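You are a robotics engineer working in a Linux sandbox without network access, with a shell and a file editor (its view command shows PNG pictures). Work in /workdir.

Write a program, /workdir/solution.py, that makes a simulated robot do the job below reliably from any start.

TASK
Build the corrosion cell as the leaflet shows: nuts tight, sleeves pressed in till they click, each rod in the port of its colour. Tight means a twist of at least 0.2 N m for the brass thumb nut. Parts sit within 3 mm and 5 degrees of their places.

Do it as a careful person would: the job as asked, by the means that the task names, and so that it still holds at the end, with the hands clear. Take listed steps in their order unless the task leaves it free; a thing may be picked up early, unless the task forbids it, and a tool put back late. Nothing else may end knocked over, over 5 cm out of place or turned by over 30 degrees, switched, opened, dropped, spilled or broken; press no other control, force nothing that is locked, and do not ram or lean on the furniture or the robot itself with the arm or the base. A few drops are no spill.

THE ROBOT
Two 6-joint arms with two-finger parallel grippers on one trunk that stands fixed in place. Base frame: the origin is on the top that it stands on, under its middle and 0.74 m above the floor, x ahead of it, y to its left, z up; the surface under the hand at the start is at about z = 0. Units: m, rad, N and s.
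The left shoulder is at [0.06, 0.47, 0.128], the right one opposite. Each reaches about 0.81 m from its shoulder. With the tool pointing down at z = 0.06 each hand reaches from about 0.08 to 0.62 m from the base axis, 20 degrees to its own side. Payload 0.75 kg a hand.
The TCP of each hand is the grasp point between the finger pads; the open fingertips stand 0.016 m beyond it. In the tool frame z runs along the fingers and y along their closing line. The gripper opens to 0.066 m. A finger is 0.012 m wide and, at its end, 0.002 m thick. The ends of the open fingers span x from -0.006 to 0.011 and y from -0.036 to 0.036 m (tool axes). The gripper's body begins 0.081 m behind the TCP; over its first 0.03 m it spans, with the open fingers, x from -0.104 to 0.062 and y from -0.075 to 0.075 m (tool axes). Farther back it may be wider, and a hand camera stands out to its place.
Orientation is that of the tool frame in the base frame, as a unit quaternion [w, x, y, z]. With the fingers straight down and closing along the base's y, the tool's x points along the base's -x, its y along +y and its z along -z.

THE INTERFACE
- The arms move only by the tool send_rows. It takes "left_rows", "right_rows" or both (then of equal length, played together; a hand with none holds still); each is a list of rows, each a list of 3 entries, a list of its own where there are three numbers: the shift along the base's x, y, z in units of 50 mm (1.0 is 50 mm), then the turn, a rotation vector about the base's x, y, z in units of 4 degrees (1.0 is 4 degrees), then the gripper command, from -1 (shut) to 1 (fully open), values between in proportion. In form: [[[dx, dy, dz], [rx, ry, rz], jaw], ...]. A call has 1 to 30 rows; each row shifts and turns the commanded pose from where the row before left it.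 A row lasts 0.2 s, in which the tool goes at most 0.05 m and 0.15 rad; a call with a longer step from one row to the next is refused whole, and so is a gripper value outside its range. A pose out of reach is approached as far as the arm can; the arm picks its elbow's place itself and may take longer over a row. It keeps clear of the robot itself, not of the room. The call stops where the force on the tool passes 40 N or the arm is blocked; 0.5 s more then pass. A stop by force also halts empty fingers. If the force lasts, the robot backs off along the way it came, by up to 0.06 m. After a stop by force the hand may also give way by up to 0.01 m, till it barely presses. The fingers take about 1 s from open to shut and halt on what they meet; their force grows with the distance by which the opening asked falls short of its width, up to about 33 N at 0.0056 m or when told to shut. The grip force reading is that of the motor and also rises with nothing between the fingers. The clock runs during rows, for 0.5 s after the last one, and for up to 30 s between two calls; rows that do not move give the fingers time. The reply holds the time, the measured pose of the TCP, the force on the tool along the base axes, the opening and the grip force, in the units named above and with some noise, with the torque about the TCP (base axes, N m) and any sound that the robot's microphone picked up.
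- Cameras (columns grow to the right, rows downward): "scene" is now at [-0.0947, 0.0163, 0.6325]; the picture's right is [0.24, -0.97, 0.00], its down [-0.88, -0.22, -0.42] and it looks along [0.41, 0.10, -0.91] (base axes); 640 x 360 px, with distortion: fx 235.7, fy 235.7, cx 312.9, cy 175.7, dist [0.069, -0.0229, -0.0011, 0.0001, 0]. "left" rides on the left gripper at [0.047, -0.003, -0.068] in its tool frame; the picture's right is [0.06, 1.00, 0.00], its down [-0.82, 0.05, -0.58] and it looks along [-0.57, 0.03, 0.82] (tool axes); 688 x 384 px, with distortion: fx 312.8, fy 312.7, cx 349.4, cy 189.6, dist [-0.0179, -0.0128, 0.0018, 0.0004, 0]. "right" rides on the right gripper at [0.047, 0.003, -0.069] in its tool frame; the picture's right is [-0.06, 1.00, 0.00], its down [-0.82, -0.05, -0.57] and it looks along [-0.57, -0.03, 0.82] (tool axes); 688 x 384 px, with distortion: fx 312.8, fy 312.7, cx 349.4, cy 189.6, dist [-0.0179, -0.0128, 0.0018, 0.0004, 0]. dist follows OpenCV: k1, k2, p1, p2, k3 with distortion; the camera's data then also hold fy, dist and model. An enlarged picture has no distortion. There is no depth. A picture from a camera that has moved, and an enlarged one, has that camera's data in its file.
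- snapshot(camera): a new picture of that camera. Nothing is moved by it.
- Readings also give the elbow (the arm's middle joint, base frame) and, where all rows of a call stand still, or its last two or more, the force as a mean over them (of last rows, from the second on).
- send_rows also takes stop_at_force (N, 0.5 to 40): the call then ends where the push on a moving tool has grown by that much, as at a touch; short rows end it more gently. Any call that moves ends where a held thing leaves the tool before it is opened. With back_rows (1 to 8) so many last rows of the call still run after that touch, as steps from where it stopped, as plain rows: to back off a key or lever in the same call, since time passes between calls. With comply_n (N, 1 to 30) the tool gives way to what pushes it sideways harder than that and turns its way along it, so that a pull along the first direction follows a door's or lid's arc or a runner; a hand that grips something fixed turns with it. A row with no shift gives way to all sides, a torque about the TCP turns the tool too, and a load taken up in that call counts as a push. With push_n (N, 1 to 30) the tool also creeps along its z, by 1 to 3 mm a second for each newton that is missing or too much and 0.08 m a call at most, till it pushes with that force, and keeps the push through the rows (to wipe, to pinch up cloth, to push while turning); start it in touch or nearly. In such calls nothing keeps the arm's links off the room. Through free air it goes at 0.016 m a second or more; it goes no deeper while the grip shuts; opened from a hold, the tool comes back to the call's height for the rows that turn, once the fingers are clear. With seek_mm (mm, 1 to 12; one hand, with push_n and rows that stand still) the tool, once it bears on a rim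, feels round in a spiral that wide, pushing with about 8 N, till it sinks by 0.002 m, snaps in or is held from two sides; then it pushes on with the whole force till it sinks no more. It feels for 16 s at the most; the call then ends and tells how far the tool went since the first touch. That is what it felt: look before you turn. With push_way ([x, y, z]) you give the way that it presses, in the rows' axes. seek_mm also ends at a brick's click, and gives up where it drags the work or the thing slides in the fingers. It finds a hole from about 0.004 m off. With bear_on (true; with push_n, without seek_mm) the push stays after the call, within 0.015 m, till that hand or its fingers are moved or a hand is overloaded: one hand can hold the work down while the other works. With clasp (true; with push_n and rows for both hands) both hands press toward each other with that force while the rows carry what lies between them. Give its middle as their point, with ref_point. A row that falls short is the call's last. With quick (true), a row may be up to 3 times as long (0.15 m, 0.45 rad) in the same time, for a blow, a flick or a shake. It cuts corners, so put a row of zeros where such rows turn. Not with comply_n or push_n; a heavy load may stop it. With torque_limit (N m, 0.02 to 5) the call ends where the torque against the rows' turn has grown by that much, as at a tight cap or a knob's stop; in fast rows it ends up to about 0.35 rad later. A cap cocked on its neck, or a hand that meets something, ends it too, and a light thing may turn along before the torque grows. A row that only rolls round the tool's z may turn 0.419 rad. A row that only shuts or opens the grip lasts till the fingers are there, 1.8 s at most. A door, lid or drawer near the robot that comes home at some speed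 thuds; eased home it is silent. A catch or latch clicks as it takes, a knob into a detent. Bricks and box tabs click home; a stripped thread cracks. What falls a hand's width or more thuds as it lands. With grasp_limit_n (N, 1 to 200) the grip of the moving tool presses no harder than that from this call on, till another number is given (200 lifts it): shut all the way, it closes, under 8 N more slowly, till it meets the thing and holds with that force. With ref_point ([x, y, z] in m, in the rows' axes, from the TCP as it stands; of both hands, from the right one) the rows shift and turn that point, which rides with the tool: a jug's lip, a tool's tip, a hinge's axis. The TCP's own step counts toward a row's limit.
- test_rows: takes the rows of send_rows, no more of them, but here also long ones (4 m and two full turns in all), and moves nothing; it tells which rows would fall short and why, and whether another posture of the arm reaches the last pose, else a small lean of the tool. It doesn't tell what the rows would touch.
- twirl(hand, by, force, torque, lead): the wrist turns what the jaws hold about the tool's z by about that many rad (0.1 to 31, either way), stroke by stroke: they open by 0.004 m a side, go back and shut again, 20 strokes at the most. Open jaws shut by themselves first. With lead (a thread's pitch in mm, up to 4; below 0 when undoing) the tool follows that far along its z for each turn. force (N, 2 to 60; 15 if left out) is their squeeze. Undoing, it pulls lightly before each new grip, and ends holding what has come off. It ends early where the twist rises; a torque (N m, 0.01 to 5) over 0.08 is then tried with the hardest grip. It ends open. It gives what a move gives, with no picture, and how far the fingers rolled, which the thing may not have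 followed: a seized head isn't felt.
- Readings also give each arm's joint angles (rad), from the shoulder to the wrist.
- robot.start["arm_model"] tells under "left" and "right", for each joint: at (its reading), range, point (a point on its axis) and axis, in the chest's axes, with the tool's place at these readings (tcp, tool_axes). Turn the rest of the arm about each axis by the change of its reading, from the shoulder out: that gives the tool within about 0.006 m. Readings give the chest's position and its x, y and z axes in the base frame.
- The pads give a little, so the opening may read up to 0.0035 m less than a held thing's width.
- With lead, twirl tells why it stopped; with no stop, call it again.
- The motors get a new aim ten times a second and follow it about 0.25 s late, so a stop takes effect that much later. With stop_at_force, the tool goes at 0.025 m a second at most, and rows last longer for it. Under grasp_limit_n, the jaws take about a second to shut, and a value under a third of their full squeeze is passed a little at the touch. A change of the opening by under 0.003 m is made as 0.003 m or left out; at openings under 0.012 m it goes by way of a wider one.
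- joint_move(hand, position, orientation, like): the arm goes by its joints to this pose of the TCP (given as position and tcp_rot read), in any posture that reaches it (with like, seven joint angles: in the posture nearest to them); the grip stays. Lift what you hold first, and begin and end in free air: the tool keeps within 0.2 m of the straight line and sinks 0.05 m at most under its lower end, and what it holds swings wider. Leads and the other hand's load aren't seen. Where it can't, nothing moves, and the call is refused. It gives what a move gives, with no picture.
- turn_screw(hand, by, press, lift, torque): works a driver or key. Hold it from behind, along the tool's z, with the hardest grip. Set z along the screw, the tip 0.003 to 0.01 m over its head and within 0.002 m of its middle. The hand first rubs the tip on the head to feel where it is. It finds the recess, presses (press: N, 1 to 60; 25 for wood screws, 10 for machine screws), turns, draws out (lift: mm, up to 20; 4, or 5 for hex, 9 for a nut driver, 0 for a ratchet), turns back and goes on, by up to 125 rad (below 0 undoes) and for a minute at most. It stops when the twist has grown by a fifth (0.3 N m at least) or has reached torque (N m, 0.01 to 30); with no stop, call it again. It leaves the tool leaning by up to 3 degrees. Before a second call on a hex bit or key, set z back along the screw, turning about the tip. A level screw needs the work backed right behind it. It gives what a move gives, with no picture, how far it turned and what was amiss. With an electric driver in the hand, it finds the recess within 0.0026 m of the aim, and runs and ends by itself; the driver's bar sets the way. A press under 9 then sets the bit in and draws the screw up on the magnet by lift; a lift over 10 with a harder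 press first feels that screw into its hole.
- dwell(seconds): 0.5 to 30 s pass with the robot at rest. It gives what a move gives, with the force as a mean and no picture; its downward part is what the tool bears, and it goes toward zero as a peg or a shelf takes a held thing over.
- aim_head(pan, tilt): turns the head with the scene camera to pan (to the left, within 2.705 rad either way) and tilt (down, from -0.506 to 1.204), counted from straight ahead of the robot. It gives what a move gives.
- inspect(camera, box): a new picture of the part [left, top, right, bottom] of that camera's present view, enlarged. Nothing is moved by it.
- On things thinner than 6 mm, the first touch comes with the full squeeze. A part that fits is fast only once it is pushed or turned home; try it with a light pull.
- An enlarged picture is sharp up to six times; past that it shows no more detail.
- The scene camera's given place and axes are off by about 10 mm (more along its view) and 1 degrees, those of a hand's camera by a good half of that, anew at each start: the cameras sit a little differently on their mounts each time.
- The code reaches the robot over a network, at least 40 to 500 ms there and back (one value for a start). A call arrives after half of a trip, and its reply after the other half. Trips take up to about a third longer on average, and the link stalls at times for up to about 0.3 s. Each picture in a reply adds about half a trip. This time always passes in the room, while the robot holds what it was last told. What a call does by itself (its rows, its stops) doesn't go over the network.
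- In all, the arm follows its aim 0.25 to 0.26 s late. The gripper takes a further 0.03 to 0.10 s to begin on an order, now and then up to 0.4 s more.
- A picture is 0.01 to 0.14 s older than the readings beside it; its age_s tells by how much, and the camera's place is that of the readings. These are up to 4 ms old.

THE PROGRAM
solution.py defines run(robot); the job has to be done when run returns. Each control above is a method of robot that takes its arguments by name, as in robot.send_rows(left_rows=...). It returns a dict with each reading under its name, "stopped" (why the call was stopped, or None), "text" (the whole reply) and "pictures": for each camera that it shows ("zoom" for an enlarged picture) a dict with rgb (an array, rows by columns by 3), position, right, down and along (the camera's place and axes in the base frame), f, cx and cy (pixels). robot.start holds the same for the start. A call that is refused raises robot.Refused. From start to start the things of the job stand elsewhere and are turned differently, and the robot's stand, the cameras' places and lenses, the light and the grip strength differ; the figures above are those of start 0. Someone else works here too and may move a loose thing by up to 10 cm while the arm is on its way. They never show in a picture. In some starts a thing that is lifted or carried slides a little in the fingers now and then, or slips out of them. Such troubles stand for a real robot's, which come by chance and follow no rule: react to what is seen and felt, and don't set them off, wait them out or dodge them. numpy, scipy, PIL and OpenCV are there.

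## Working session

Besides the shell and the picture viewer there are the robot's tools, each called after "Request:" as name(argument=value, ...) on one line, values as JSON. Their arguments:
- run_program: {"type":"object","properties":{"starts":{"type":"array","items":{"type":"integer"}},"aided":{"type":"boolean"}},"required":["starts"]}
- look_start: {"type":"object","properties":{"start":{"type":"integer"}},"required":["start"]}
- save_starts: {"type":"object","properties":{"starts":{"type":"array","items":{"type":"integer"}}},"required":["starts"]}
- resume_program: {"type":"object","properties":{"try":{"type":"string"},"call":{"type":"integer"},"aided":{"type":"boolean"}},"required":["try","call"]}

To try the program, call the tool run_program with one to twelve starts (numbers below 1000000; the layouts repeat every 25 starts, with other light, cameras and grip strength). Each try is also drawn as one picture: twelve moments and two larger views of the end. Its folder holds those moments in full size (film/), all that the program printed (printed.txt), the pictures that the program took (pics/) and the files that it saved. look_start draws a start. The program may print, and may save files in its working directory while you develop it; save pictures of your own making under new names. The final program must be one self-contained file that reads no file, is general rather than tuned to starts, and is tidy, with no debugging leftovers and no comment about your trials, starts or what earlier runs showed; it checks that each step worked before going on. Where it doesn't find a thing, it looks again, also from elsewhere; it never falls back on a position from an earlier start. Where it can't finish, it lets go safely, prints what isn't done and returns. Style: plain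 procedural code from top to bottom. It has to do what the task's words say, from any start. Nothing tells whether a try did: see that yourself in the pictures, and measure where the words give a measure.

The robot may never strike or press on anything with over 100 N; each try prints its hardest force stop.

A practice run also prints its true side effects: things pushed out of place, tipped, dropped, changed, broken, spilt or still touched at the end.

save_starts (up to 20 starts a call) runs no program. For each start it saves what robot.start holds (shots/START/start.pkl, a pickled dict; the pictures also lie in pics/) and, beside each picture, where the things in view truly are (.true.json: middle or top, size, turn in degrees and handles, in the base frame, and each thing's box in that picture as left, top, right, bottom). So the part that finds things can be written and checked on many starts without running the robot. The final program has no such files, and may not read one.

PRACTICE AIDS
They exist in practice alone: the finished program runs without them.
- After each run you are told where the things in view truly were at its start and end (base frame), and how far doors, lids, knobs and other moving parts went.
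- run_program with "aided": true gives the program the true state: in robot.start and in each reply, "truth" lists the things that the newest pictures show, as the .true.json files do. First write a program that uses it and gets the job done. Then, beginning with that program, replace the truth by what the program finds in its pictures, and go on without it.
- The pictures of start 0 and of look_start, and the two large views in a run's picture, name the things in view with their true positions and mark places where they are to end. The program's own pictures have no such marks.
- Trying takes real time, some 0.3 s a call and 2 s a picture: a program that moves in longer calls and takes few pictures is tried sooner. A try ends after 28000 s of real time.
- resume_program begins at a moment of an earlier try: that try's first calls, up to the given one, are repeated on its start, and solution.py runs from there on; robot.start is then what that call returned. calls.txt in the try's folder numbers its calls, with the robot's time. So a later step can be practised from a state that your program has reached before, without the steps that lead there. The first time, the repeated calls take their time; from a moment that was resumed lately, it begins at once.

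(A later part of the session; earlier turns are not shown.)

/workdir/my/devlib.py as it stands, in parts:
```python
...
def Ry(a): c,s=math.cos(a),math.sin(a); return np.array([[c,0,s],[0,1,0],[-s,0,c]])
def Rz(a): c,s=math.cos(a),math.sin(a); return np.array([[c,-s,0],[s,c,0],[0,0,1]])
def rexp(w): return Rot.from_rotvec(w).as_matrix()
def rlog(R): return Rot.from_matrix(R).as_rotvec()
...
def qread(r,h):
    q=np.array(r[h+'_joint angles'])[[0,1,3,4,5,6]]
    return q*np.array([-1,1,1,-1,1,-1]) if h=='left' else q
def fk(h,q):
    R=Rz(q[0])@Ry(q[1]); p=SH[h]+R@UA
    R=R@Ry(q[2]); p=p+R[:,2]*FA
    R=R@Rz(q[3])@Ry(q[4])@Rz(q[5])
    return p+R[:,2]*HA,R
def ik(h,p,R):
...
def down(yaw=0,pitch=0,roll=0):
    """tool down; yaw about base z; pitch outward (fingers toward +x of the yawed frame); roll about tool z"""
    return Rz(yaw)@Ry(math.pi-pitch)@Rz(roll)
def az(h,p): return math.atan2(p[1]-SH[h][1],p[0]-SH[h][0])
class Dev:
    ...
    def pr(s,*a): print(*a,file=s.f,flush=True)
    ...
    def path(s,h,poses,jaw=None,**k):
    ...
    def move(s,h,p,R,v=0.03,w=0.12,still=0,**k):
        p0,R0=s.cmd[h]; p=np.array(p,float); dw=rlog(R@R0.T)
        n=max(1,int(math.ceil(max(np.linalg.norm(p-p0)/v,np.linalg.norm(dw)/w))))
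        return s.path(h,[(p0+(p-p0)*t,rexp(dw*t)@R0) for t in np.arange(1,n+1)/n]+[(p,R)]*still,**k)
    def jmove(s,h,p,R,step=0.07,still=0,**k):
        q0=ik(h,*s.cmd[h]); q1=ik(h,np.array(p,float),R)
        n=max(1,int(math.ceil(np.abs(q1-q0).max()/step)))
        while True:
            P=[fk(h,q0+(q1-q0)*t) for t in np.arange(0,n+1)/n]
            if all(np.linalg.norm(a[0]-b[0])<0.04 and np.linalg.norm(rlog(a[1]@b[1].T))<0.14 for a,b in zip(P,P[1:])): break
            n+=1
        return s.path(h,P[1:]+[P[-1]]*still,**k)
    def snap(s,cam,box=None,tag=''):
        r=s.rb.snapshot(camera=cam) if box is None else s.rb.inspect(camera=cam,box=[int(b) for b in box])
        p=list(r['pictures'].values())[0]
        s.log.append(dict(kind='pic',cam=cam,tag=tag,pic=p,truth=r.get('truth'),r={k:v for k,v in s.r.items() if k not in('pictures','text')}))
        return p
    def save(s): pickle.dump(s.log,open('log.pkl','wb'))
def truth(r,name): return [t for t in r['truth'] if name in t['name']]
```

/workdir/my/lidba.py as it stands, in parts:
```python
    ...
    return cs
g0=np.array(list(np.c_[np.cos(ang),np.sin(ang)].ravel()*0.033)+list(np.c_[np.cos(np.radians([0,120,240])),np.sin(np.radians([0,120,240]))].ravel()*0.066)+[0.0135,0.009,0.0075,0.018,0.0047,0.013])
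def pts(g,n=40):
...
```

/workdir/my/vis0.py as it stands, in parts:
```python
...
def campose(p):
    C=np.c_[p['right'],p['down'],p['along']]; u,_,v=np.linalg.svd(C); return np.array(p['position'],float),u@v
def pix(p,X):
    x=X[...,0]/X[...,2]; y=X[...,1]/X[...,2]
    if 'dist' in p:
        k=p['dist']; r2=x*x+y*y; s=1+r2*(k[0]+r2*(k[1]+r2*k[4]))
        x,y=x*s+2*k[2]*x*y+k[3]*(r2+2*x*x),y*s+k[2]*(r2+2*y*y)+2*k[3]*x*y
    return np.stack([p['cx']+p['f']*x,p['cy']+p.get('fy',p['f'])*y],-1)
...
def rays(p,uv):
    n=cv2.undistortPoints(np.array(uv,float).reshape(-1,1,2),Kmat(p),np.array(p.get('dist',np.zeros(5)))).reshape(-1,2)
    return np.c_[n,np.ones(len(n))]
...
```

View /workdir/my/a.png

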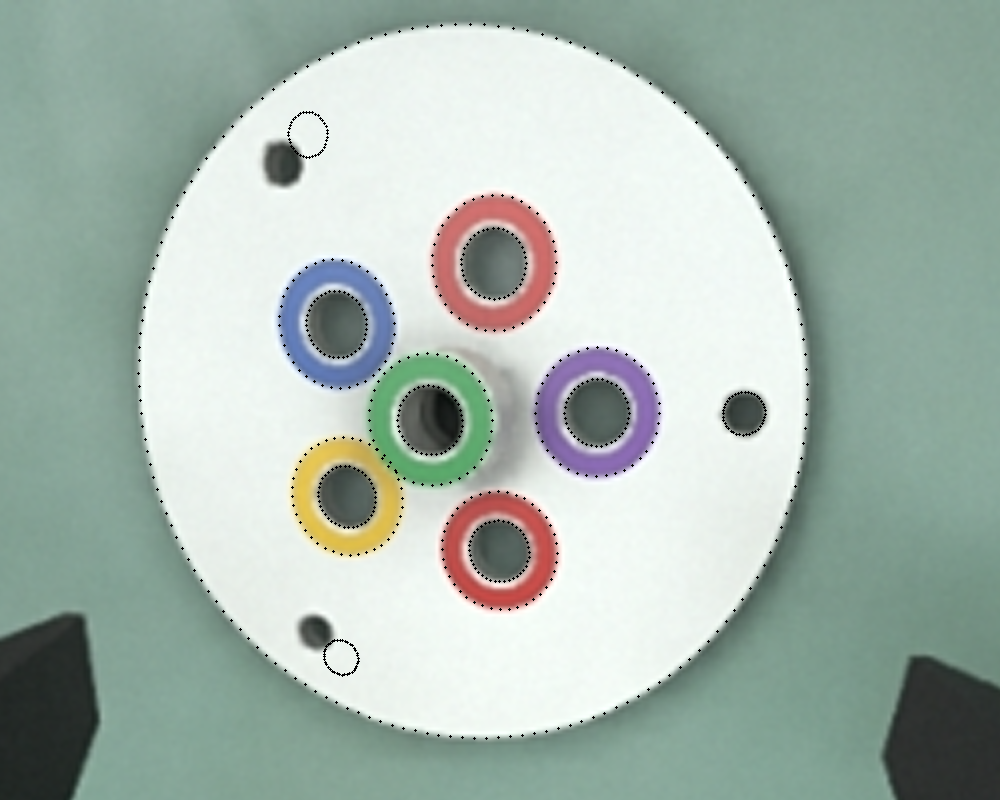

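```bash
cd /workdir/my; sed -i 's/\[0,120,240\]/[0,125,235]/g; s/\*0.066)/*0.065)/; s/\[0.0135,0.009,0.0075,0.018,0.0047,0.013\]/[0.0138,0.0072,0.0075,0.018,0.0045,0.0137]/' lidba.py; python3 lidba.py ../runs/006_start3/log.pkl | tail -1
cat > kin.py <<'E'
import sys; from vis0 import *
np.set_printoptions(precision=2,suppress=True,linewidth=200)
L=[e for e in pickle.load(open(sys.argv[1],'rb')) if e['kind']=='pic' and e['tag']=='lid']
poses,g=pickle.load(open('lidposes.pkl','rb'))
h=L[0]['cam']
t=[t for t in L[0]['truth'] if 'lid' in t['name']][0]; print(t)
M=Rz(np.radians(-3.44 if h=='left' else 3.44))@Ry(-0.6125)@Rz(np.pi/2); mp=np.array([0.047,-0.0027 if h=='left' else 0.0027,-0.0688])
Q=[]
for e in L:
    c,C=campose(e['pic']); Rt=C@M.T; pt=c-Rt@mp; q=ik(h,pt,Rt)
    if np.abs(q-qread(e['r'],h)).max()>0.02: print('mismatch',q,qread(e['r'],h))
    Q.append(q)
Q=np.array(Q)
def run(names,show=False):
    idx={};n=0
    for k,m in [('yaw',1),('lid',3),('off',6),('mount',6),('grav',3),('base',2)]:
        if k in names: idx[k]=slice(n,n+m); n+=m
    def res(v):
        G=lambda k,m: v[idx[k]] if k in idx else np.zeros(m)
        out=[]
        for q,x in zip(Q,poses):
            p,R=fk(h,q+G('off',6))
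            if 'grav' in idx:
                w=p-R[:,2]*HA-SH[h]; dq=np.zeros(6); gv=G('grav',3); dq[1]=gv[0]*np.hypot(*w[:2]); dq[2]=gv[1]*np.sin(q[1]+q[2]); dq[4]=gv[2]*np.sin(q[1]+q[2]+q[4])
                p,R=fk(h,q+G('off',6)+dq)
            m=G('mount',6); c=p+R@(mp+m[:3]); C=R@rexp(m[3:])@M
            Rl=C@rexp(x[:3]); pl=c+C@x[3:]
            out.append(np.r_[(pl-np.array(t['centre'])-[0,0,-0.004]-G('lid',3))*1000,np.degrees(rlog(Rl@Rz(-np.radians(t['yaw']+90)-G('yaw',1)[0])))*2])
        return np.array(out)
    r=least_squares(lambda v:np.r_[res(v).ravel(),v*3],np.zeros(n))
    o=res(r.x); print(names,'rms',np.sqrt((o**2).mean(0))*[1,1,1,.5,.5,.5]); print({k:r.x[s]*1000 for k,s in idx.items()})
    if show: print(np.c_[o*[1,1,1,.5,.5,.5],Q])
run(['yaw'],1); run(['yaw','mount']); run(['yaw','off','mount'],1); run(['yaw','off','mount','lid']); run(['yaw','off','mount','lid','grav'])
E
python3 kin.py ../runs/006_start3/log.pkl
```

```text
[32.965  32.9746 32.952  32.937  32.9488 64.921  64.7173 64.7423] [   0.0331   72.0101  143.983  -143.9756  -71.9361    0.      125.0264 -124.96  ] [13.7999  7.1687  7.5    18.2102  4.4883 13.6718]
{'name': 'white cell lid', 'centre': [0.446, 0.364, 0.014], 'size': [0.156, 0.156, 0.028], 'yaw': 111.0, 'tilt': 0, 'foot_top_z': [0.0, 0.028]}
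['yaw'] rms [8.29 9.11 2.   0.76 0.9  0.17]
{'yaw': array([-52.88])}
[[ 11.82   3.26   1.11  -0.09  -1.65   0.02  -0.25  -0.06   1.98  -0.06   1.04  -0.77]
 [ -6.81  -9.15  -2.26   0.62   0.32   0.05  -0.18  -0.24   1.98  -0.     1.08   1.94]
 [-10.86  -2.73  -1.96   0.55   0.31  -0.07  -0.13   0.1    1.45  -0.07   1.49   2.53]
 [  3.81  10.97  -0.77   1.4   -1.54   0.44  -0.32  -0.27   1.95  -0.04   1.11  -2.08]
 [  9.57  -8.47   4.79  -0.18  -0.92  -0.21  -0.21  -0.34   2.26  -0.06   0.84   0.34]
 [  3.4   10.78  -2.64  -0.37  -0.95  -0.19  -0.34   0.67   0.7   -0.03   2.07  -1.96]
 [ 14.01   0.41   2.67  -0.08  -1.39  -0.14  -0.51  -0.21   1.8    0.11   1.4   -1.1 ]
 [  3.78 -12.8    2.26  -0.49  -0.3   -0.2   -0.11  -0.27   1.98  -0.07   1.2    0.96]
 [ -1.31 -12.99  -1.89  -1.34   0.5    0.17  -0.2    0.34   1.23   0.02   1.77   1.25]
 [ -9.8   -7.34  -0.98   0.01   0.45  -0.06  -0.12   0.13   1.38  -0.03   1.58   2.11]
 [ 13.31   0.71   1.54  -0.21  -1.44  -0.02  -0.35  -0.15   1.86   0.01   1.28  -0.85]
 [ -6.46  -9.69  -1.15  -0.31   0.5   -0.04  -0.19   0.16   1.59  -0.02   1.39   1.87]
 [ -8.6   -9.55  -0.66  -0.9    0.77   0.13  -0.19   0.58   0.78   0.03   2.03   1.84]
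 [  3.87  10.26  -0.8    1.32  -1.59   0.48  -0.28  -0.23   2.08  -0.07   0.93  -1.89]
 [ -5.38 -10.57  -0.86  -0.29   0.39  -0.06  -0.17   0.1    1.67  -0.04   1.33   1.79]
 [  6.61   8.69  -1.17   0.24  -1.33  -0.05  -0.33   0.13   1.68   0.02   1.31  -1.56]
 [  6.79 -10.89  -1.37  -1.3   -0.27   0.03  -0.21   0.14   1.64  -0.02   1.43   0.62]
 [  0.97  10.82  -1.34   0.64  -0.94  -0.1   -0.35   0.25   1.33   0.01   1.6   -2.24]
 [ -9.88  -5.07  -1.16   0.15   0.5   -0.06  -0.18   0.19   1.47  -0.02   1.47   2.31]
 [-10.8   -2.01  -2.32   0.73   0.22  -0.03  -0.15   0.04   1.49  -0.03   1.46   2.51]
 [ 12.22  -5.94   4.38  -0.26  -1.06  -0.19  -0.37  -0.33   2.13   0.09   1.05  -0.32]
 [  2.53 -13.56  -0.21  -0.88  -0.02  -0.06  -0.17  -0.01   1.64  -0.01   1.49   0.97]
 [  2.16 -13.92  -1.38  -1.54   0.05   0.15  -0.12   0.33   1.11  -0.04   1.92   0.96]
 [-10.76  -6.08   0.17  -0.46   0.53  -0.    -0.13   0.58   0.75  -0.03   2.02   2.19]]
['yaw', 'mount'] rms [1.33 0.86 0.96 0.15 0.43 0.03]
{'yaw': array([-7.44]), 'mount': array([  8.85,  -4.06,  -1.84, -12.13,  10.41, -46.35])}
['yaw', 'off', 'mount'] rms [0.29 0.19 0.67 0.05 0.1  0.02]
{'yaw': array([-4.98]), 'off': array([  0.88,   2.97,   0.18,   0.21,   3.24, -24.06]), 'mount': array([  8.77,  -3.08,  -3.05, -14.11,  10.6 , -23.94])}
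[[ 0.16  0.38  0.43 -0.02 -0.1  -0.01 -0.25 -0.06  1.98 -0.06  1.04 -0.77]
 [ 0.01  0.14  0.63 -0.04 -0.16  0.06 -0.18 -0.24  1.98 -0.    1.08  1.94]
 [-0.09 -0.09 -0.23 -0.05 -0.02 -0.   -0.13  0.1   1.45 -0.07  1.49  2.53]
 [-0.16  0.1   0.7  -0.01 -0.13 -0.02 -0.32 -0.27  1.95 -0.04  1.11 -2.08]
 [-0.15  0.4   0.98 -0.12 -0.06 -0.03 -0.21 -0.34  2.26 -0.06  0.84  0.34]
 [-0.83 -0.02 -1.37 -0.05 -0.05 -0.02 -0.34  0.67  0.7  -0.03  2.07 -1.96]
 [-0.31 -0.37  0.51 -0.03 -0.18 -0.03 -0.51 -0.21  1.8   0.11  1.4  -1.1 ]
 [-0.17  0.35  0.93 -0.12 -0.07  0.   -0.11 -0.27  1.98 -0.07  1.2   0.96]
 [-0.16 -0.14 -0.59 -0.03 -0.04 -0.   -0.2   0.34  1.23  0.02  1.77  1.25]
 [-0.25  0.11  0.01 -0.05 -0.09  0.03 -0.12  0.13  1.38 -0.03  1.58  2.11]
 [-0.13 -0.13  0.34 -0.01 -0.06  0.02 -0.35 -0.15  1.86  0.01  1.28 -0.85]
 [-0.26  0.02 -0.27 -0.03 -0.1   0.02 -0.19  0.16  1.59 -0.02  1.39  1.87]
 [-0.62  0.02 -0.98  0.01 -0.09 -0.02 -0.19  0.58  0.78  0.03  2.03  1.84]
 [-0.3   0.19  0.67 -0.04 -0.07  0.01 -0.28 -0.23  2.08 -0.07  0.93 -1.89]
 [-0.24 -0.02 -0.05 -0.02 -0.1   0.03 -0.17  0.1   1.67 -0.04  1.33  1.79]
 [-0.26  0.16 -0.47  0.05 -0.07  0.02 -0.33  0.13  1.68  0.02  1.31 -1.56]
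 [-0.04  0.08 -0.14 -0.03 -0.1   0.   -0.21  0.14  1.64 -0.02  1.43  0.62]
 [-0.42 -0.18 -0.68  0.06 -0.08 -0.   -0.35  0.25  1.33  0.01  1.6  -2.24]
 [-0.08  0.14 -0.17 -0.05 -0.06  0.01 -0.18  0.19  1.47 -0.02  1.47  2.31]
 [ 0.14  0.15  0.17 -0.03 -0.16 -0.02 -0.15  0.04  1.49 -0.03  1.46  2.51]
 [-0.15 -0.1   1.13 -0.09 -0.11 -0.01 -0.37 -0.33  2.13  0.09  1.05 -0.32]
 [-0.14 -0.02  0.23  0.03 -0.1   0.02 -0.17 -0.01  1.64 -0.01  1.49  0.97]
 [-0.11  0.02 -0.5   0.   -0.02 -0.06 -0.12  0.33  1.11 -0.04  1.92  0.96]
 [-0.33  0.17 -1.13  0.06 -0.12  0.01 -0.13  0.58  0.75 -0.03  2.02  2.19]]
['yaw', 'off', 'mount', 'lid'] rms [0.14 0.12 0.12 0.05 0.04 0.02]
{'yaw': array([-3.69]), 'lid': array([-2.22,  1.68,  0.35]), 'off': array([  3.28,  -3.26,   6.15,   0.61,   5.11, -23.52]), 'mount': array([  8.9 ,  -3.08,  -2.89, -14.18,  10.66, -23.4 ])}
['yaw', 'off', 'mount', 'lid', 'grav'] rms [0.13 0.12 0.12 0.05 0.04 0.02]
{'yaw': array([-3.61]), 'lid': array([-1.81,  1.55, -0.07]), 'off': array([  3.2 ,  -0.22,   5.17,   0.64,   4.61, -23.6 ]), 'mount': array([  8.89,  -3.07,  -2.72, -14.11,  10.55, -23.48]), 'grav': array([-4.15, -0.04,  0.18])}
```

```bash
cd /workdir
cat > solution.py <<'E'
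import sys; sys.path.insert(0,'/workdir/my')
from vis0 import *
def zoomat(D,h,P,size,tag):
    p=D.snap(h,tag=tag+'_full'); c,C=campose(p); X=C.T@(np.array(P)-c); u=pix(p,X); w=max(57,size/X[2]*p['f']/2*1.8); 
    D.snap(h,[max(0,u[0]-w),max(0,u[1]-w*0.558),min(688,u[0]+w),min(384,u[1]+w*0.558)],tag=tag)
def lookat(D,h,P,dist,pitch,roll=0,yaw=0):
    P=np.array(P); R=down(az(h,P)+yaw,pitch,roll); look=R@np.array([-0.40,0,0.916]); p=P-look*dist-R@np.array([0.047,0,-0.068])
    D.pr(h,p)
    hi=D.cmd[h][0].copy()
    if hi[2]<0.2: hi[2]=0.2; D.move(h,hi,D.cmd[h][1])
    D.jmove(h,[p[0],p[1],max(p[2],0.2)],R); D.move(h,p,R,still=2)
def run(robot):
    D=Dev(robot); S=robot.start
    D.r=robot.aim_head(pan=0,tilt=1.0)
    for h,y in (('left',0.5),('right',-0.52)):
        D.jmove(h,[0.25,y,0.12],down(0,-0.3))
        for jaw in (1,0.5,0,-0.4,-0.7,-1):
            D.path(h,[D.cmd[h]]*6,jaw=jaw)
            D.snap(h,tag='finger'); D.snap(h,[220,110,480,255],tag='fingerz')
            D.pr(h,jaw,D.r[h+'_gripper_width'])
        D.path(h,[D.cmd[h]]*6,jaw=1)
        D.jmove(h,[0.25,y,0.25],down(0,0))
    T=lambda n,i=0: np.array(truth(S,n)[i]['centre'])
    h='left'
    lookat(D,h,T('lid'),0.2,0.8); zoomat(D,h,T('lid'),0.1,'lidside')
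    lookat(D,h,T('gasket'),0.2,0.8,yaw=0.2); zoomat(D,h,T('gasket'),0.08,'gasketside')
    lookat(D,h,T('gasket'),0.2,0.0); zoomat(D,h,T('gasket'),0.13,'gasket')
    lookat(D,h,T('jar'),0.24,0.3); zoomat(D,h,T('jar'),0.13,'jar')
    lookat(D,h,T('jar'),0.24,-0.2); zoomat(D,h,T('jar'),0.13,'jar')
    for roll in (0,1.2,-1.2,2.4):
        lookat(D,h,T('stand'),0.25,0.15,roll); zoomat(D,h,T('stand'),0.18,'stand')
    D.jmove(h,[0.3,0.3,0.3],down(-0.6,0.3))
    h='right'
    lookat(D,h,T('stand'),0.28,0.7); zoomat(D,h,T('stand'),0.16,'standside')
    D.snap(h,[290,40,405,104],tag='stud')
    lookat(D,h,T('nut',1),0.13,0.75,yaw=0.3); zoomat(D,h,T('nut',1),0.04,'nutside')
    lookat(D,h,T('nut',1),0.13,0.0); zoomat(D,h,T('nut',1),0.04,'nut')
    lookat(D,h,T('sleeve',0),0.15,0.85,yaw=0.3); zoomat(D,h,T('sleeve',0),0.04,'sleeveside')
    lookat(D,h,T('sleeve',2),0.13,-0.2); zoomat(D,h,T('sleeve',2),0.04,'sleeve')
    lookat(D,h,T('green')+[0,0,0.02],0.2,0.6,yaw=-0.4); zoomat(D,h,T('green')+[0,0,0.04],0.08,'rod')
    D.jmove(h,[0.3,-0.15,0.25],down(0.9,0))
    D.jmove('left',[0.2,0.2,0.33],down(-1.2,1.0),still=2)
    for roll in (0,1.57,-1.57):
        D.jmove(h,[0.3,-0.15,0.25],down(1.85,0,roll),still=2); D.snap('left',tag='grip')
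    D.snap('scene',tag='scene')
    D.save()
E
```

```text
(no output)
```

Request:
run_program(starts=[3], aided=true)

```text
start 3: the program ran to its end; ended at 226 s after 128 calls; force stops 1, the hardest at 40 N; side effects: none; picture: runs/007_start3/film.png
truly, at the start (base frame, m): cell stand middle [0.201, 0.011, 0.06], turned 84.0 degrees; glass jar middle [0.195, 0.169, 0.041], turned -81.0 degrees; orange rim gasket middle [0.365, 0.076, 0.006], turned 80.0 degrees; white cell lid middle [0.446, 0.364, 0.014], turned 111.0 degrees; green specimen rod middle [0.357, -0.321, 0.077], turned -92.0 degrees; purple gas tube middle [0.354, -0.413, 0.068], turned -91.0 degrees; red graphite rod middle [0.36, -0.183, 0.068], turned -91.0 degrees; red graphite rod middle [0.356, -0.367, 0.068], turned -91.0 degrees; blue reference electrode middle [0.358, -0.275, 0.068], turned -91.0 degrees; yellow temperature probe middle [0.359, -0.229, 0.068], turned -92.0 degrees; brass thumb nut middle [0.055, -0.152, 0.008], turned -156.0 degrees; brass thumb nut middle [0.241, -0.142, 0.008], turned -91.0 degrees; brass thumb nut middle [0.424, -0.313, 0.008], turned -32.0 degrees; black port sleeve middle [0.366, -0.116, 0.012], turned -125.0 degrees; black port sleeve middle [0.119, -0.283, 0.012], turned 152.0 degrees; black port sleeve middle [0.184, -0.309, 0.012], turned 141.0 degrees
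truly, at the end (base frame, m): cell stand middle [0.201, 0.011, 0.06], turned 84.0 degrees; glass jar middle [0.193, 0.174, 0.041], turned -81.0 degrees; orange rim gasket middle [0.365, 0.076, 0.006], turned 80.0 degrees; white cell lid middle [0.446, 0.364, 0.014], turned 111.0 degrees; green specimen rod middle [0.354, -0.32, 0.077], turned -91.0 degrees; purple gas tube middle [0.352, -0.412, 0.068], turned -91.0 degrees; red graphite rod middle [0.358, -0.183, 0.068], turned -91.0 degrees; red graphite rod middle [0.353, -0.367, 0.068], turned -91.0 degrees; blue reference electrode middle [0.357, -0.275, 0.068], turned -81.0 degrees; yellow temperature probe middle [0.357, -0.229, 0.068], turned -91.0 degrees; brass thumb nut middle [0.055, -0.152, 0.008], turned -156.0 degrees; brass thumb nut middle [0.241, -0.142, 0.008], turned -91.0 degrees; brass thumb nut middle [0.424, -0.313, 0.008], turned -32.0 degrees; black port sleeve middle [0.366, -0.116, 0.012], turned -125.0 degrees; black port sleeve middle [0.119, -0.283, 0.012], turned 152.0 degrees; black port sleeve middle [0.184, -0.309, 0.012], turned 141.0 degrees
```

```bash
cd /workdir/runs; d=$(ls -d * | tail -1); cat $d/log.txt | cut -c1-100 ; cat > /workdir/my/show.py <<'E'
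import sys,pickle,cv2,numpy as np
L=[e for e in pickle.load(open(sys.argv[1]+'/log.pkl','rb')) if e['kind']=='pic']
cols=int(sys.argv[2]); sc=float(sys.argv[3]); I=[]
for i,e in enumerate(L):
    if e['tag'] in sys.argv[4:] or str(i) in sys.argv[4:]:
        im=cv2.resize(e['pic']['rgb'][:,:,::-1],(int(688*sc),int(384*sc)),interpolation=cv2.INTER_AREA); cv2.putText(im,f"{i} {e['tag']}",(3,14),0,0.45,(0,255,255),1); I.append(im)
while len(I)%cols: I.append(np.zeros_like(I[0]))
cv2.imwrite('/workdir/my/a.png',np.vstack([np.hstack(I[i:i+cols]) for i in range(0,len(I),cols)]))
E
python3 /workdir/my/show.py $d 2 1 lidside gasketside standside stud nutside sleeveside rod sleeve
```

```text
left 1 0.0661
left 0.5 0.0502
left 0 0.0331
left -0.4 0.0201
left -0.7 0.0099
left -1 0.0
right 1 0.0661
right 0.5 0.0502
right 0 0.0331
right -0.4 0.0201
right -0.7 0.0099
right -1 0.0
left [0.34414015 0.39197187 0.07058786]
left [0.2850344  0.14501708 0.06258786]
left [0.34479962 0.10209492 0.1212    ]
left [0.15748046 0.25265469 0.1715778 ]
left [0.18769225 0.18529357 0.19954811]
left [0.17854647 0.0840934  0.21127192]
left [0.23557915 0.06665658 0.21632219]
left [0.14113854 0.03764541 0.21632219]
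left [0.23950368 0.00757187 0.22503246]
right [ 0.15285883 -0.15322626  0.16228331]
right [ 0.23319582 -0.17967678  0.04196647]
right [ 0.23858426 -0.14637769  0.05908   ]
right [ 0.34164123 -0.17161837  0.04803619]
STOP stopped in row 8 (right hand): the force on the tool passed its limit at 40 N (the readings are
right [ 0.18720207 -0.30484247  0.06305515]
right [ 0.26491195 -0.32699357  0.17344546]
```

View /workdir/my/a.png

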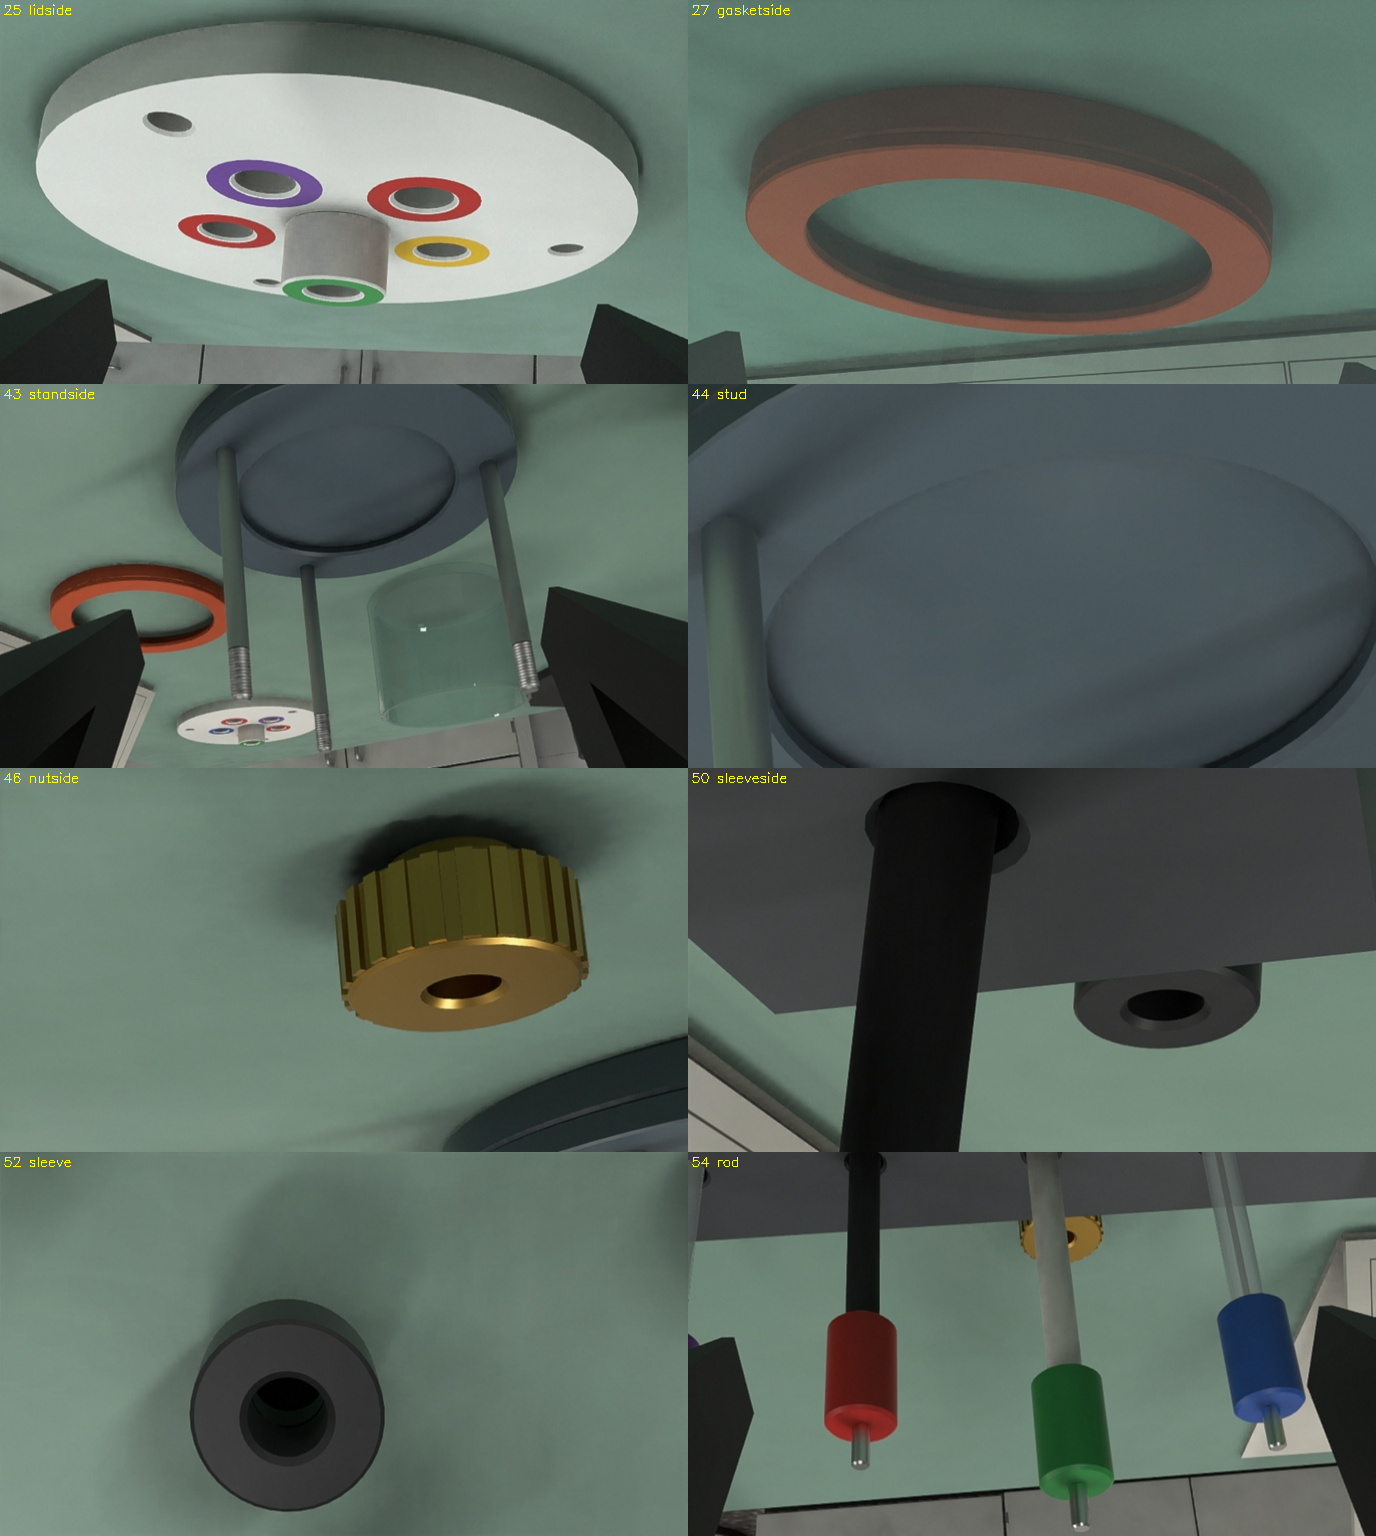

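```bash
cd /workdir/runs; d=007_start3; python3 /workdir/my/show.py $d 3 0.66 0 1 5 9 11 13 grip scene 31 35 
```

```text
(no output)
```

View /workdir/my/a.png

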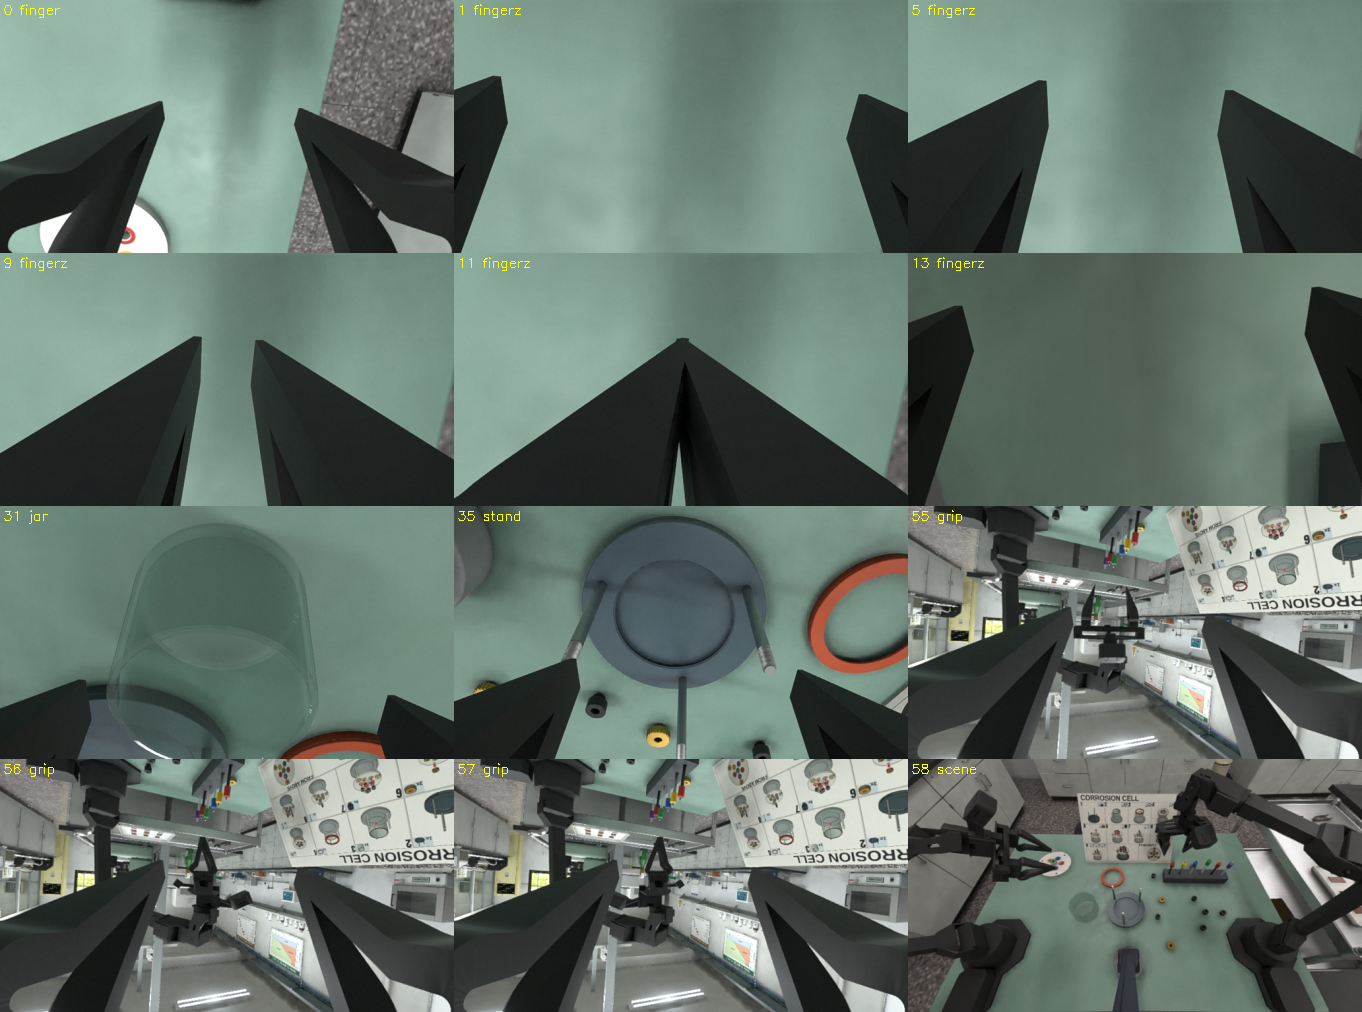

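```bash
cd /workdir/my; cat > fing0.py <<'E'
from vis0 import *
np.set_printoptions(precision=2,suppress=True,linewidth=200)
L=[e for e in pickle.load(open('../runs/007_start3/log.pkl','rb')) if e['kind']=='pic']
def mount(h): return np.array([0.047,-0.0027 if h=='left' else 0.0027,-0.0688]),Rz(np.radians(-3.44 if h=='left' else 3.44))@Ry(-0.6125)@Rz(np.pi/2)
for h in('left','right'):
    mp,M=mount(h); obs={0:[],1:[]}
    for e in L:
        if e['tag']!='fingerz' or e['cam']!=h: continue
        w=e['r'][h+'_gripper_width']
        if w<0.005: continue
        g=cv2.GaussianBlur(e['pic']['rgb'][...,1],(0,0),1); m=(g<55).astype(np.uint8)
        cs=sorted(cv2.findContours(m,cv2.RETR_EXTERNAL,cv2.CHAIN_APPROX_NONE)[0],key=cv2.contourArea)[-2:]
        for c,sg in zip(sorted(cs,key=lambda c:c[:,0,0].mean()),(-1,1)):
            P=cv2.approxPolyDP(c,1.6,True)[:,0]; P=P[(P[:,0]>3)&(P[:,0]<684)&(P[:,1]<300)]
            top=P[P[:,1]<P[:,1].min()+5]; A=top[np.argmax(-sg*top[:,0])]
            rest=P[(P[:,1]>A[1]+30)&(P[:,1]<A[1]+100)&(abs(P[:,0]-A[0])<40)]
            if len(rest)==0: continue
            for k,u in enumerate((A,rest[0])): obs[k].append((M@rays(e['pic'],u)[0],sg*w/2,sg))
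    for k in obs:
        def res(x):
            o=[]
            for d,y,sg in obs[k]:
                X=np.array([x[0],x[1]+y+sg*x[3],x[2]])-mp; o+=list(np.cross(X,d/np.linalg.norm(d)))
            return np.array(o)
        r=least_squares(res,[0,0,0.016,0]); print(h,k,r.x*1000,np.abs(r.fun).max()*1000)
I=[cv2.rotate(cv2.resize(L[i]['pic']['rgb'][100:290,230:420,::-1],None,fx=2.4,fy=2.4,interpolation=cv2.INTER_CUBIC),cv2.ROTATE_180) for i in (55,56,57)]
cv2.imwrite('a.png',(255*(np.hstack(I)/255.)**0.6).astype(np.uint8))
E
python3 fing0.py
```

```text
left 0 [-2.47  0.63 18.68  0.21] 0.3236054106012798
left 1 [-12.06   0.72  18.45   0.35] 4.11626980544779
right 0 [ 2.92  0.18 25.22  0.1 ] 0.18129457256502862
right 1 [-7.06  0.09 25.07  0.05] 0.34374876260476195
```

View /workdir/my/a.png

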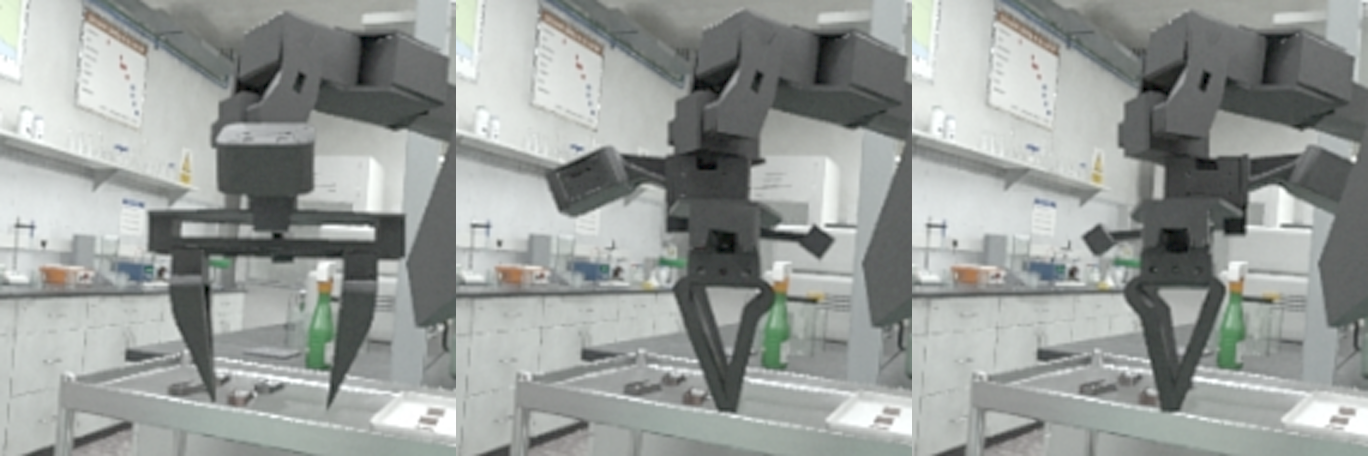

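```bash
cd /workdir
cat > solution.py <<'E'
import sys; sys.path.insert(0,'/workdir/my')
from vis0 import *
def mount(h): return np.array([0.047,-0.0027 if h=='left' else 0.0027,-0.0688]),Rz(np.radians(-3.44 if h=='left' else 3.44))@Ry(-0.6125)@Rz(np.pi/2)
def run(robot):
    D=Dev(robot); h='right'; mp,M=mount(h)
    d=np.array([4,10,8,5,5,5])*1e-3
    def qcam():
        c,C=campose(list(robot.snapshot(camera=h)['pictures'].values())[0]); Rt=C@M.T; return ik(h,c-Rt@mp,Rt)
    out=[]
    rng=np.random.default_rng(1)
    for p0 in ([0.25,-0.03,0.2],):
        p0=np.array(p0); R=down(az(h,p0))
        D.jmove(h,p0+[0,0,0.03],R); D.move(h,p0,R,still=2); q=qcam()
        for meth in ('B1','B2','B3','A','A2','none'):
            E=[];EQ=[]
            for i in range(12):
                p=p0+rng.uniform(-1,1,3)*0.003; qd=ik(h,p,R)
                if meth=='B1': seq=[qd+d*a for a in (1.6,-1.4,1.2,-1.0,0.8,-0.5,0)]
                if meth=='B2': seq=[qd+d*a for a in (1.4,1.4,-1.2,-1.2,1.05,1.05,-0.9,-0.9,0.7,0.7,0)]
                if meth=='B3': seq=[qd+d*a for a in (2.4,-2.2,2,-1.8,1.6,-1.4,1.2,-1.0,0.8,-0.5,0)]
                if meth=='A': s=np.sign(qd+sag-q)*(abs(qd+sag-q)>0.0005); seq=[qd+d*s]*3+[qd]
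                if meth=='A2': s=np.array([1,1,1,1,1,1]); seq=[qd-2*d*s]*2+[qd+d*s*a for a in (-1,0,0.5,1,1,1,0)]
                if meth=='none': seq=[qd]*3
                D.path(h,[fk(h,x) for x in seq]); q=qcam()
                E.append(Rz(-az(h,p0))@(fk(h,q)[0]-p)); EQ.append(q-qd); out.append((meth,qd,q,qread(D.r,h)))
            if meth=='B3': sag=np.mean(EQ,0)
            D.pr(meth,'mm mean',np.round(np.mean(E,0)*1e3,2),'sd',np.round(np.std(E,0)*1e3,2),'q mean',np.round(np.mean(EQ,0)*1e3,1),'sd',np.round(np.std(EQ,0)*1e3,1))
    pickle.dump(out,open('fr.pkl','wb'))
E
```

```text
(no output)
```

Request:
run_program(starts=[4,9])

```text
start 4: the program ran to its end; ended at 221 s after 147 calls; force stops 0; side effects: none; picture: runs/008_start4/film.png
truly, at the start (base frame, m): cell stand middle [0.242, -0.028, 0.06], turned -92.0 degrees; glass jar middle [0.167, 0.173, 0.041], turned -104.0 degrees; orange rim gasket middle [0.354, 0.145, 0.006], turned -102.0 degrees; white cell lid middle [0.286, 0.358, 0.014], turned 43.0 degrees; green specimen rod middle [0.388, -0.201, 0.077], turned -89.0 degrees; purple gas tube middle [0.389, -0.293, 0.068], turned -89.0 degrees; red graphite rod middle [0.385, -0.063, 0.068], turned -89.0 degrees; red graphite rod middle [0.388, -0.247, 0.068], turned -89.0 degrees; blue reference electrode middle [0.387, -0.155, 0.068], turned -89.0 degrees; yellow temperature probe middle [0.386, -0.109, 0.068], turned -89.0 degrees; brass thumb nut middle [0.309, -0.187, 0.008], turned -150.0 degrees; brass thumb nut middle [0.378, -0.375, 0.008], turned 164.0 degrees; brass thumb nut middle [0.168, -0.333, 0.008], turned 53.0 degrees; black port sleeve middle [0.126, -0.077, 0.012], turned 99.0 degrees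; black port sleeve middle [0.393, -0.506, 0.012], turned -110.0 degrees; black port sleeve middle [0.547, -0.245, 0.012], turned 79.0 degrees
truly, at the end (base frame, m): cell stand middle [0.242, -0.028, 0.06], turned -92.0 degrees; glass jar middle [0.167, 0.173, 0.041], turned -104.0 degrees; orange rim gasket middle [0.354, 0.145, 0.006], turned -102.0 degrees; white cell lid middle [0.286, 0.358, 0.014], turned 43.0 degrees; green specimen rod middle [0.388, -0.201, 0.077], turned -89.0 degrees; purple gas tube middle [0.389, -0.293, 0.068], turned -89.0 degrees; red graphite rod middle [0.385, -0.063, 0.068], turned -89.0 degrees; red graphite rod middle [0.388, -0.247, 0.068], turned -89.0 degrees; blue reference electrode middle [0.387, -0.155, 0.068], turned -89.0 degrees; yellow temperature probe middle [0.386, -0.109, 0.068], turned -89.0 degrees; brass thumb nut middle [0.309, -0.187, 0.008], turned -150.0 degrees; brass thumb nut middle [0.378, -0.375, 0.008], turned 164.0 degrees; brass thumb nut middle [0.168, -0.333, 0.008], turned 53.0 degrees; black port sleeve middle [0.126, -0.077, 0.012], turned 99.0 degrees; black port sleeve middle [0.393, -0.506, 0.012], turned -110.0 degrees; black port sleeve middle [0.547, -0.245, 0.012], turned 79.0 degrees

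start 9: the program ran to its end; ended at 211 s after 147 calls; force stops 0; side effects: none; picture: runs/008_start9/film.png
truly, at the start (base frame, m): cell stand middle [0.186, 0.011, 0.06], turned 96.0 degrees; glass jar middle [0.207, 0.178, 0.041], turned -103.0 degrees; orange rim gasket middle [0.354, 0.181, 0.006], turned -102.0 degrees; white cell lid middle [0.305, 0.372, 0.014], turned -60.0 degrees; green specimen rod middle [0.361, -0.3, 0.077], turned -89.0 degrees; purple gas tube middle [0.363, -0.392, 0.068], turned -89.0 degrees; red graphite rod middle [0.359, -0.162, 0.068], turned -89.0 degrees; red graphite rod middle [0.362, -0.346, 0.068], turned -89.0 degrees; blue reference electrode middle [0.361, -0.254, 0.068], turned -89.0 degrees; yellow temperature probe middle [0.36, -0.208, 0.068], turned -89.0 degrees; brass thumb nut middle [0.323, 0.062, 0.008], turned -56.0 degrees; brass thumb nut middle [0.295, -0.486, 0.008], turned 164.0 degrees; brass thumb nut middle [0.424, -0.265, 0.008], turned -3.0 degrees; black port sleeve middle [0.393, -0.027, 0.012], turned -150.0 degrees; black port sleeve middle [0.344, -0.024, 0.012], turned 65.0 degrees; black port sleeve middle [0.475, -0.383, 0.012], turned -136.0 degrees
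truly, at the end (base frame, m): cell stand middle [0.186, 0.011, 0.06], turned 96.0 degrees; glass jar middle [0.207, 0.178, 0.041], turned -103.0 degrees; orange rim gasket middle [0.354, 0.181, 0.006], turned -102.0 degrees; white cell lid middle [0.305, 0.372, 0.014], turned -60.0 degrees; green specimen rod middle [0.361, -0.3, 0.077], turned -89.0 degrees; purple gas tube middle [0.363, -0.392, 0.068], turned -89.0 degrees; red graphite rod middle [0.359, -0.162, 0.068], turned -89.0 degrees; red graphite rod middle [0.362, -0.346, 0.068], turned -89.0 degrees; blue reference electrode middle [0.361, -0.254, 0.068], turned -89.0 degrees; yellow temperature probe middle [0.36, -0.208, 0.068], turned -89.0 degrees; brass thumb nut middle [0.323, 0.062, 0.008], turned -56.0 degrees; brass thumb nut middle [0.295, -0.486, 0.008], turned 164.0 degrees; brass thumb nut middle [0.424, -0.265, 0.008], turned -3.0 degrees; black port sleeve middle [0.393, -0.027, 0.012], turned -150.0 degrees; black port sleeve middle [0.344, -0.024, 0.012], turned 65.0 degrees; black port sleeve middle [0.475, -0.383, 0.012], turned -136.0 degrees
```

```bash
cd /workdir/runs; for d in $(ls -d * | tail -2); do cat $d/log.txt; done
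```

```text
B1 mm mean [-0.89  1.17 -7.99] sd [0.54 0.68 2.36] q mean [-0.   8.2 13.6  6.  -4.9 -1.1] sd [1.4 4.2 4.6 0.8 4.  2.1]
B2 mm mean [-1.28  1.69 -8.55] sd [0.55 1.15 2.54] q mean [ 0.9  6.8 17.8  6.2 -7.1  0.7] sd [2.5 2.8 6.1 0.8 4.5 2.7]
B3 mm mean [-1.43  1.68 -8.69] sd [0.73 0.86 2.13] q mean [  1.1   4.1  22.5   5.9 -11.7   1.3] sd [1.9 3.4 5.5 0.7 3.  1.9]
A mm mean [-1.13  1.31 -8.99] sd [0.87 0.49 1.92] q mean [ 0.4  7.4 18.3  5.6 -8.3  0.6] sd [1.2 5.6 4.1 1.9 3.5 2. ]
A2 mm mean [-1.92  2.91 -7.21] sd [0.71 0.83 1.15] q mean [ 3.1  5.  16.2  7.1 -3.1  5.7] sd [1.6 3.  5.9 1.2 4.2 1.9]
none mm mean [-0.05  2.67 -9.58] sd [1.15 1.36 1.9 ] q mean [ 2.3 13.  11.3  8.  -5.4  3. ] sd [2.8 6.9 8.7 0.4 5.6 2.7]
B1 mm mean [-1.52  1.01 -9.53] sd [0.51 0.48 2.64] q mean [  0.7   4.6  24.6   3.5 -12.9  -0.9] sd [1.  4.  4.6 1.1 3.1 1.7]
B2 mm mean [-2.18  1.53 -9.23] sd [0.48 0.52 1.24] q mean [  1.4   2.4  27.1   4.3 -12.5   1.2] sd [0.8 3.2 3.8 1.  2.6 2.8]
B3 mm mean [-1.89  1.5  -8.74] sd [0.74 0.67 1.76] q mean [  1.5   0.6  28.3   3.8 -15.8   2.5] sd [1.1 3.4 5.3 1.5 3.1 1.8]
A mm mean [-1.85  1.98 -9.83] sd [0.48 0.93 2.3 ] q mean [  2.8   4.2  26.2   3.2 -13.    3.3] sd [2.  4.  3.3 1.8 1.9 2. ]
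A2 mm mean [-2.55  2.93 -8.05] sd [0.37 0.68 1.03] q mean [  4.2   0.9  25.6   4.7 -10.    6. ] sd [1.3 2.4 2.9 1.9 2.7 1.9]
none mm mean [-1.17  2.69 -9.38] sd [1.39 1.09 1.75] q mean [ 5.   7.4 19.6  1.4 -9.2  8.4] sd [2.2 6.9 8.3 0.3 3.2 3.2]
```

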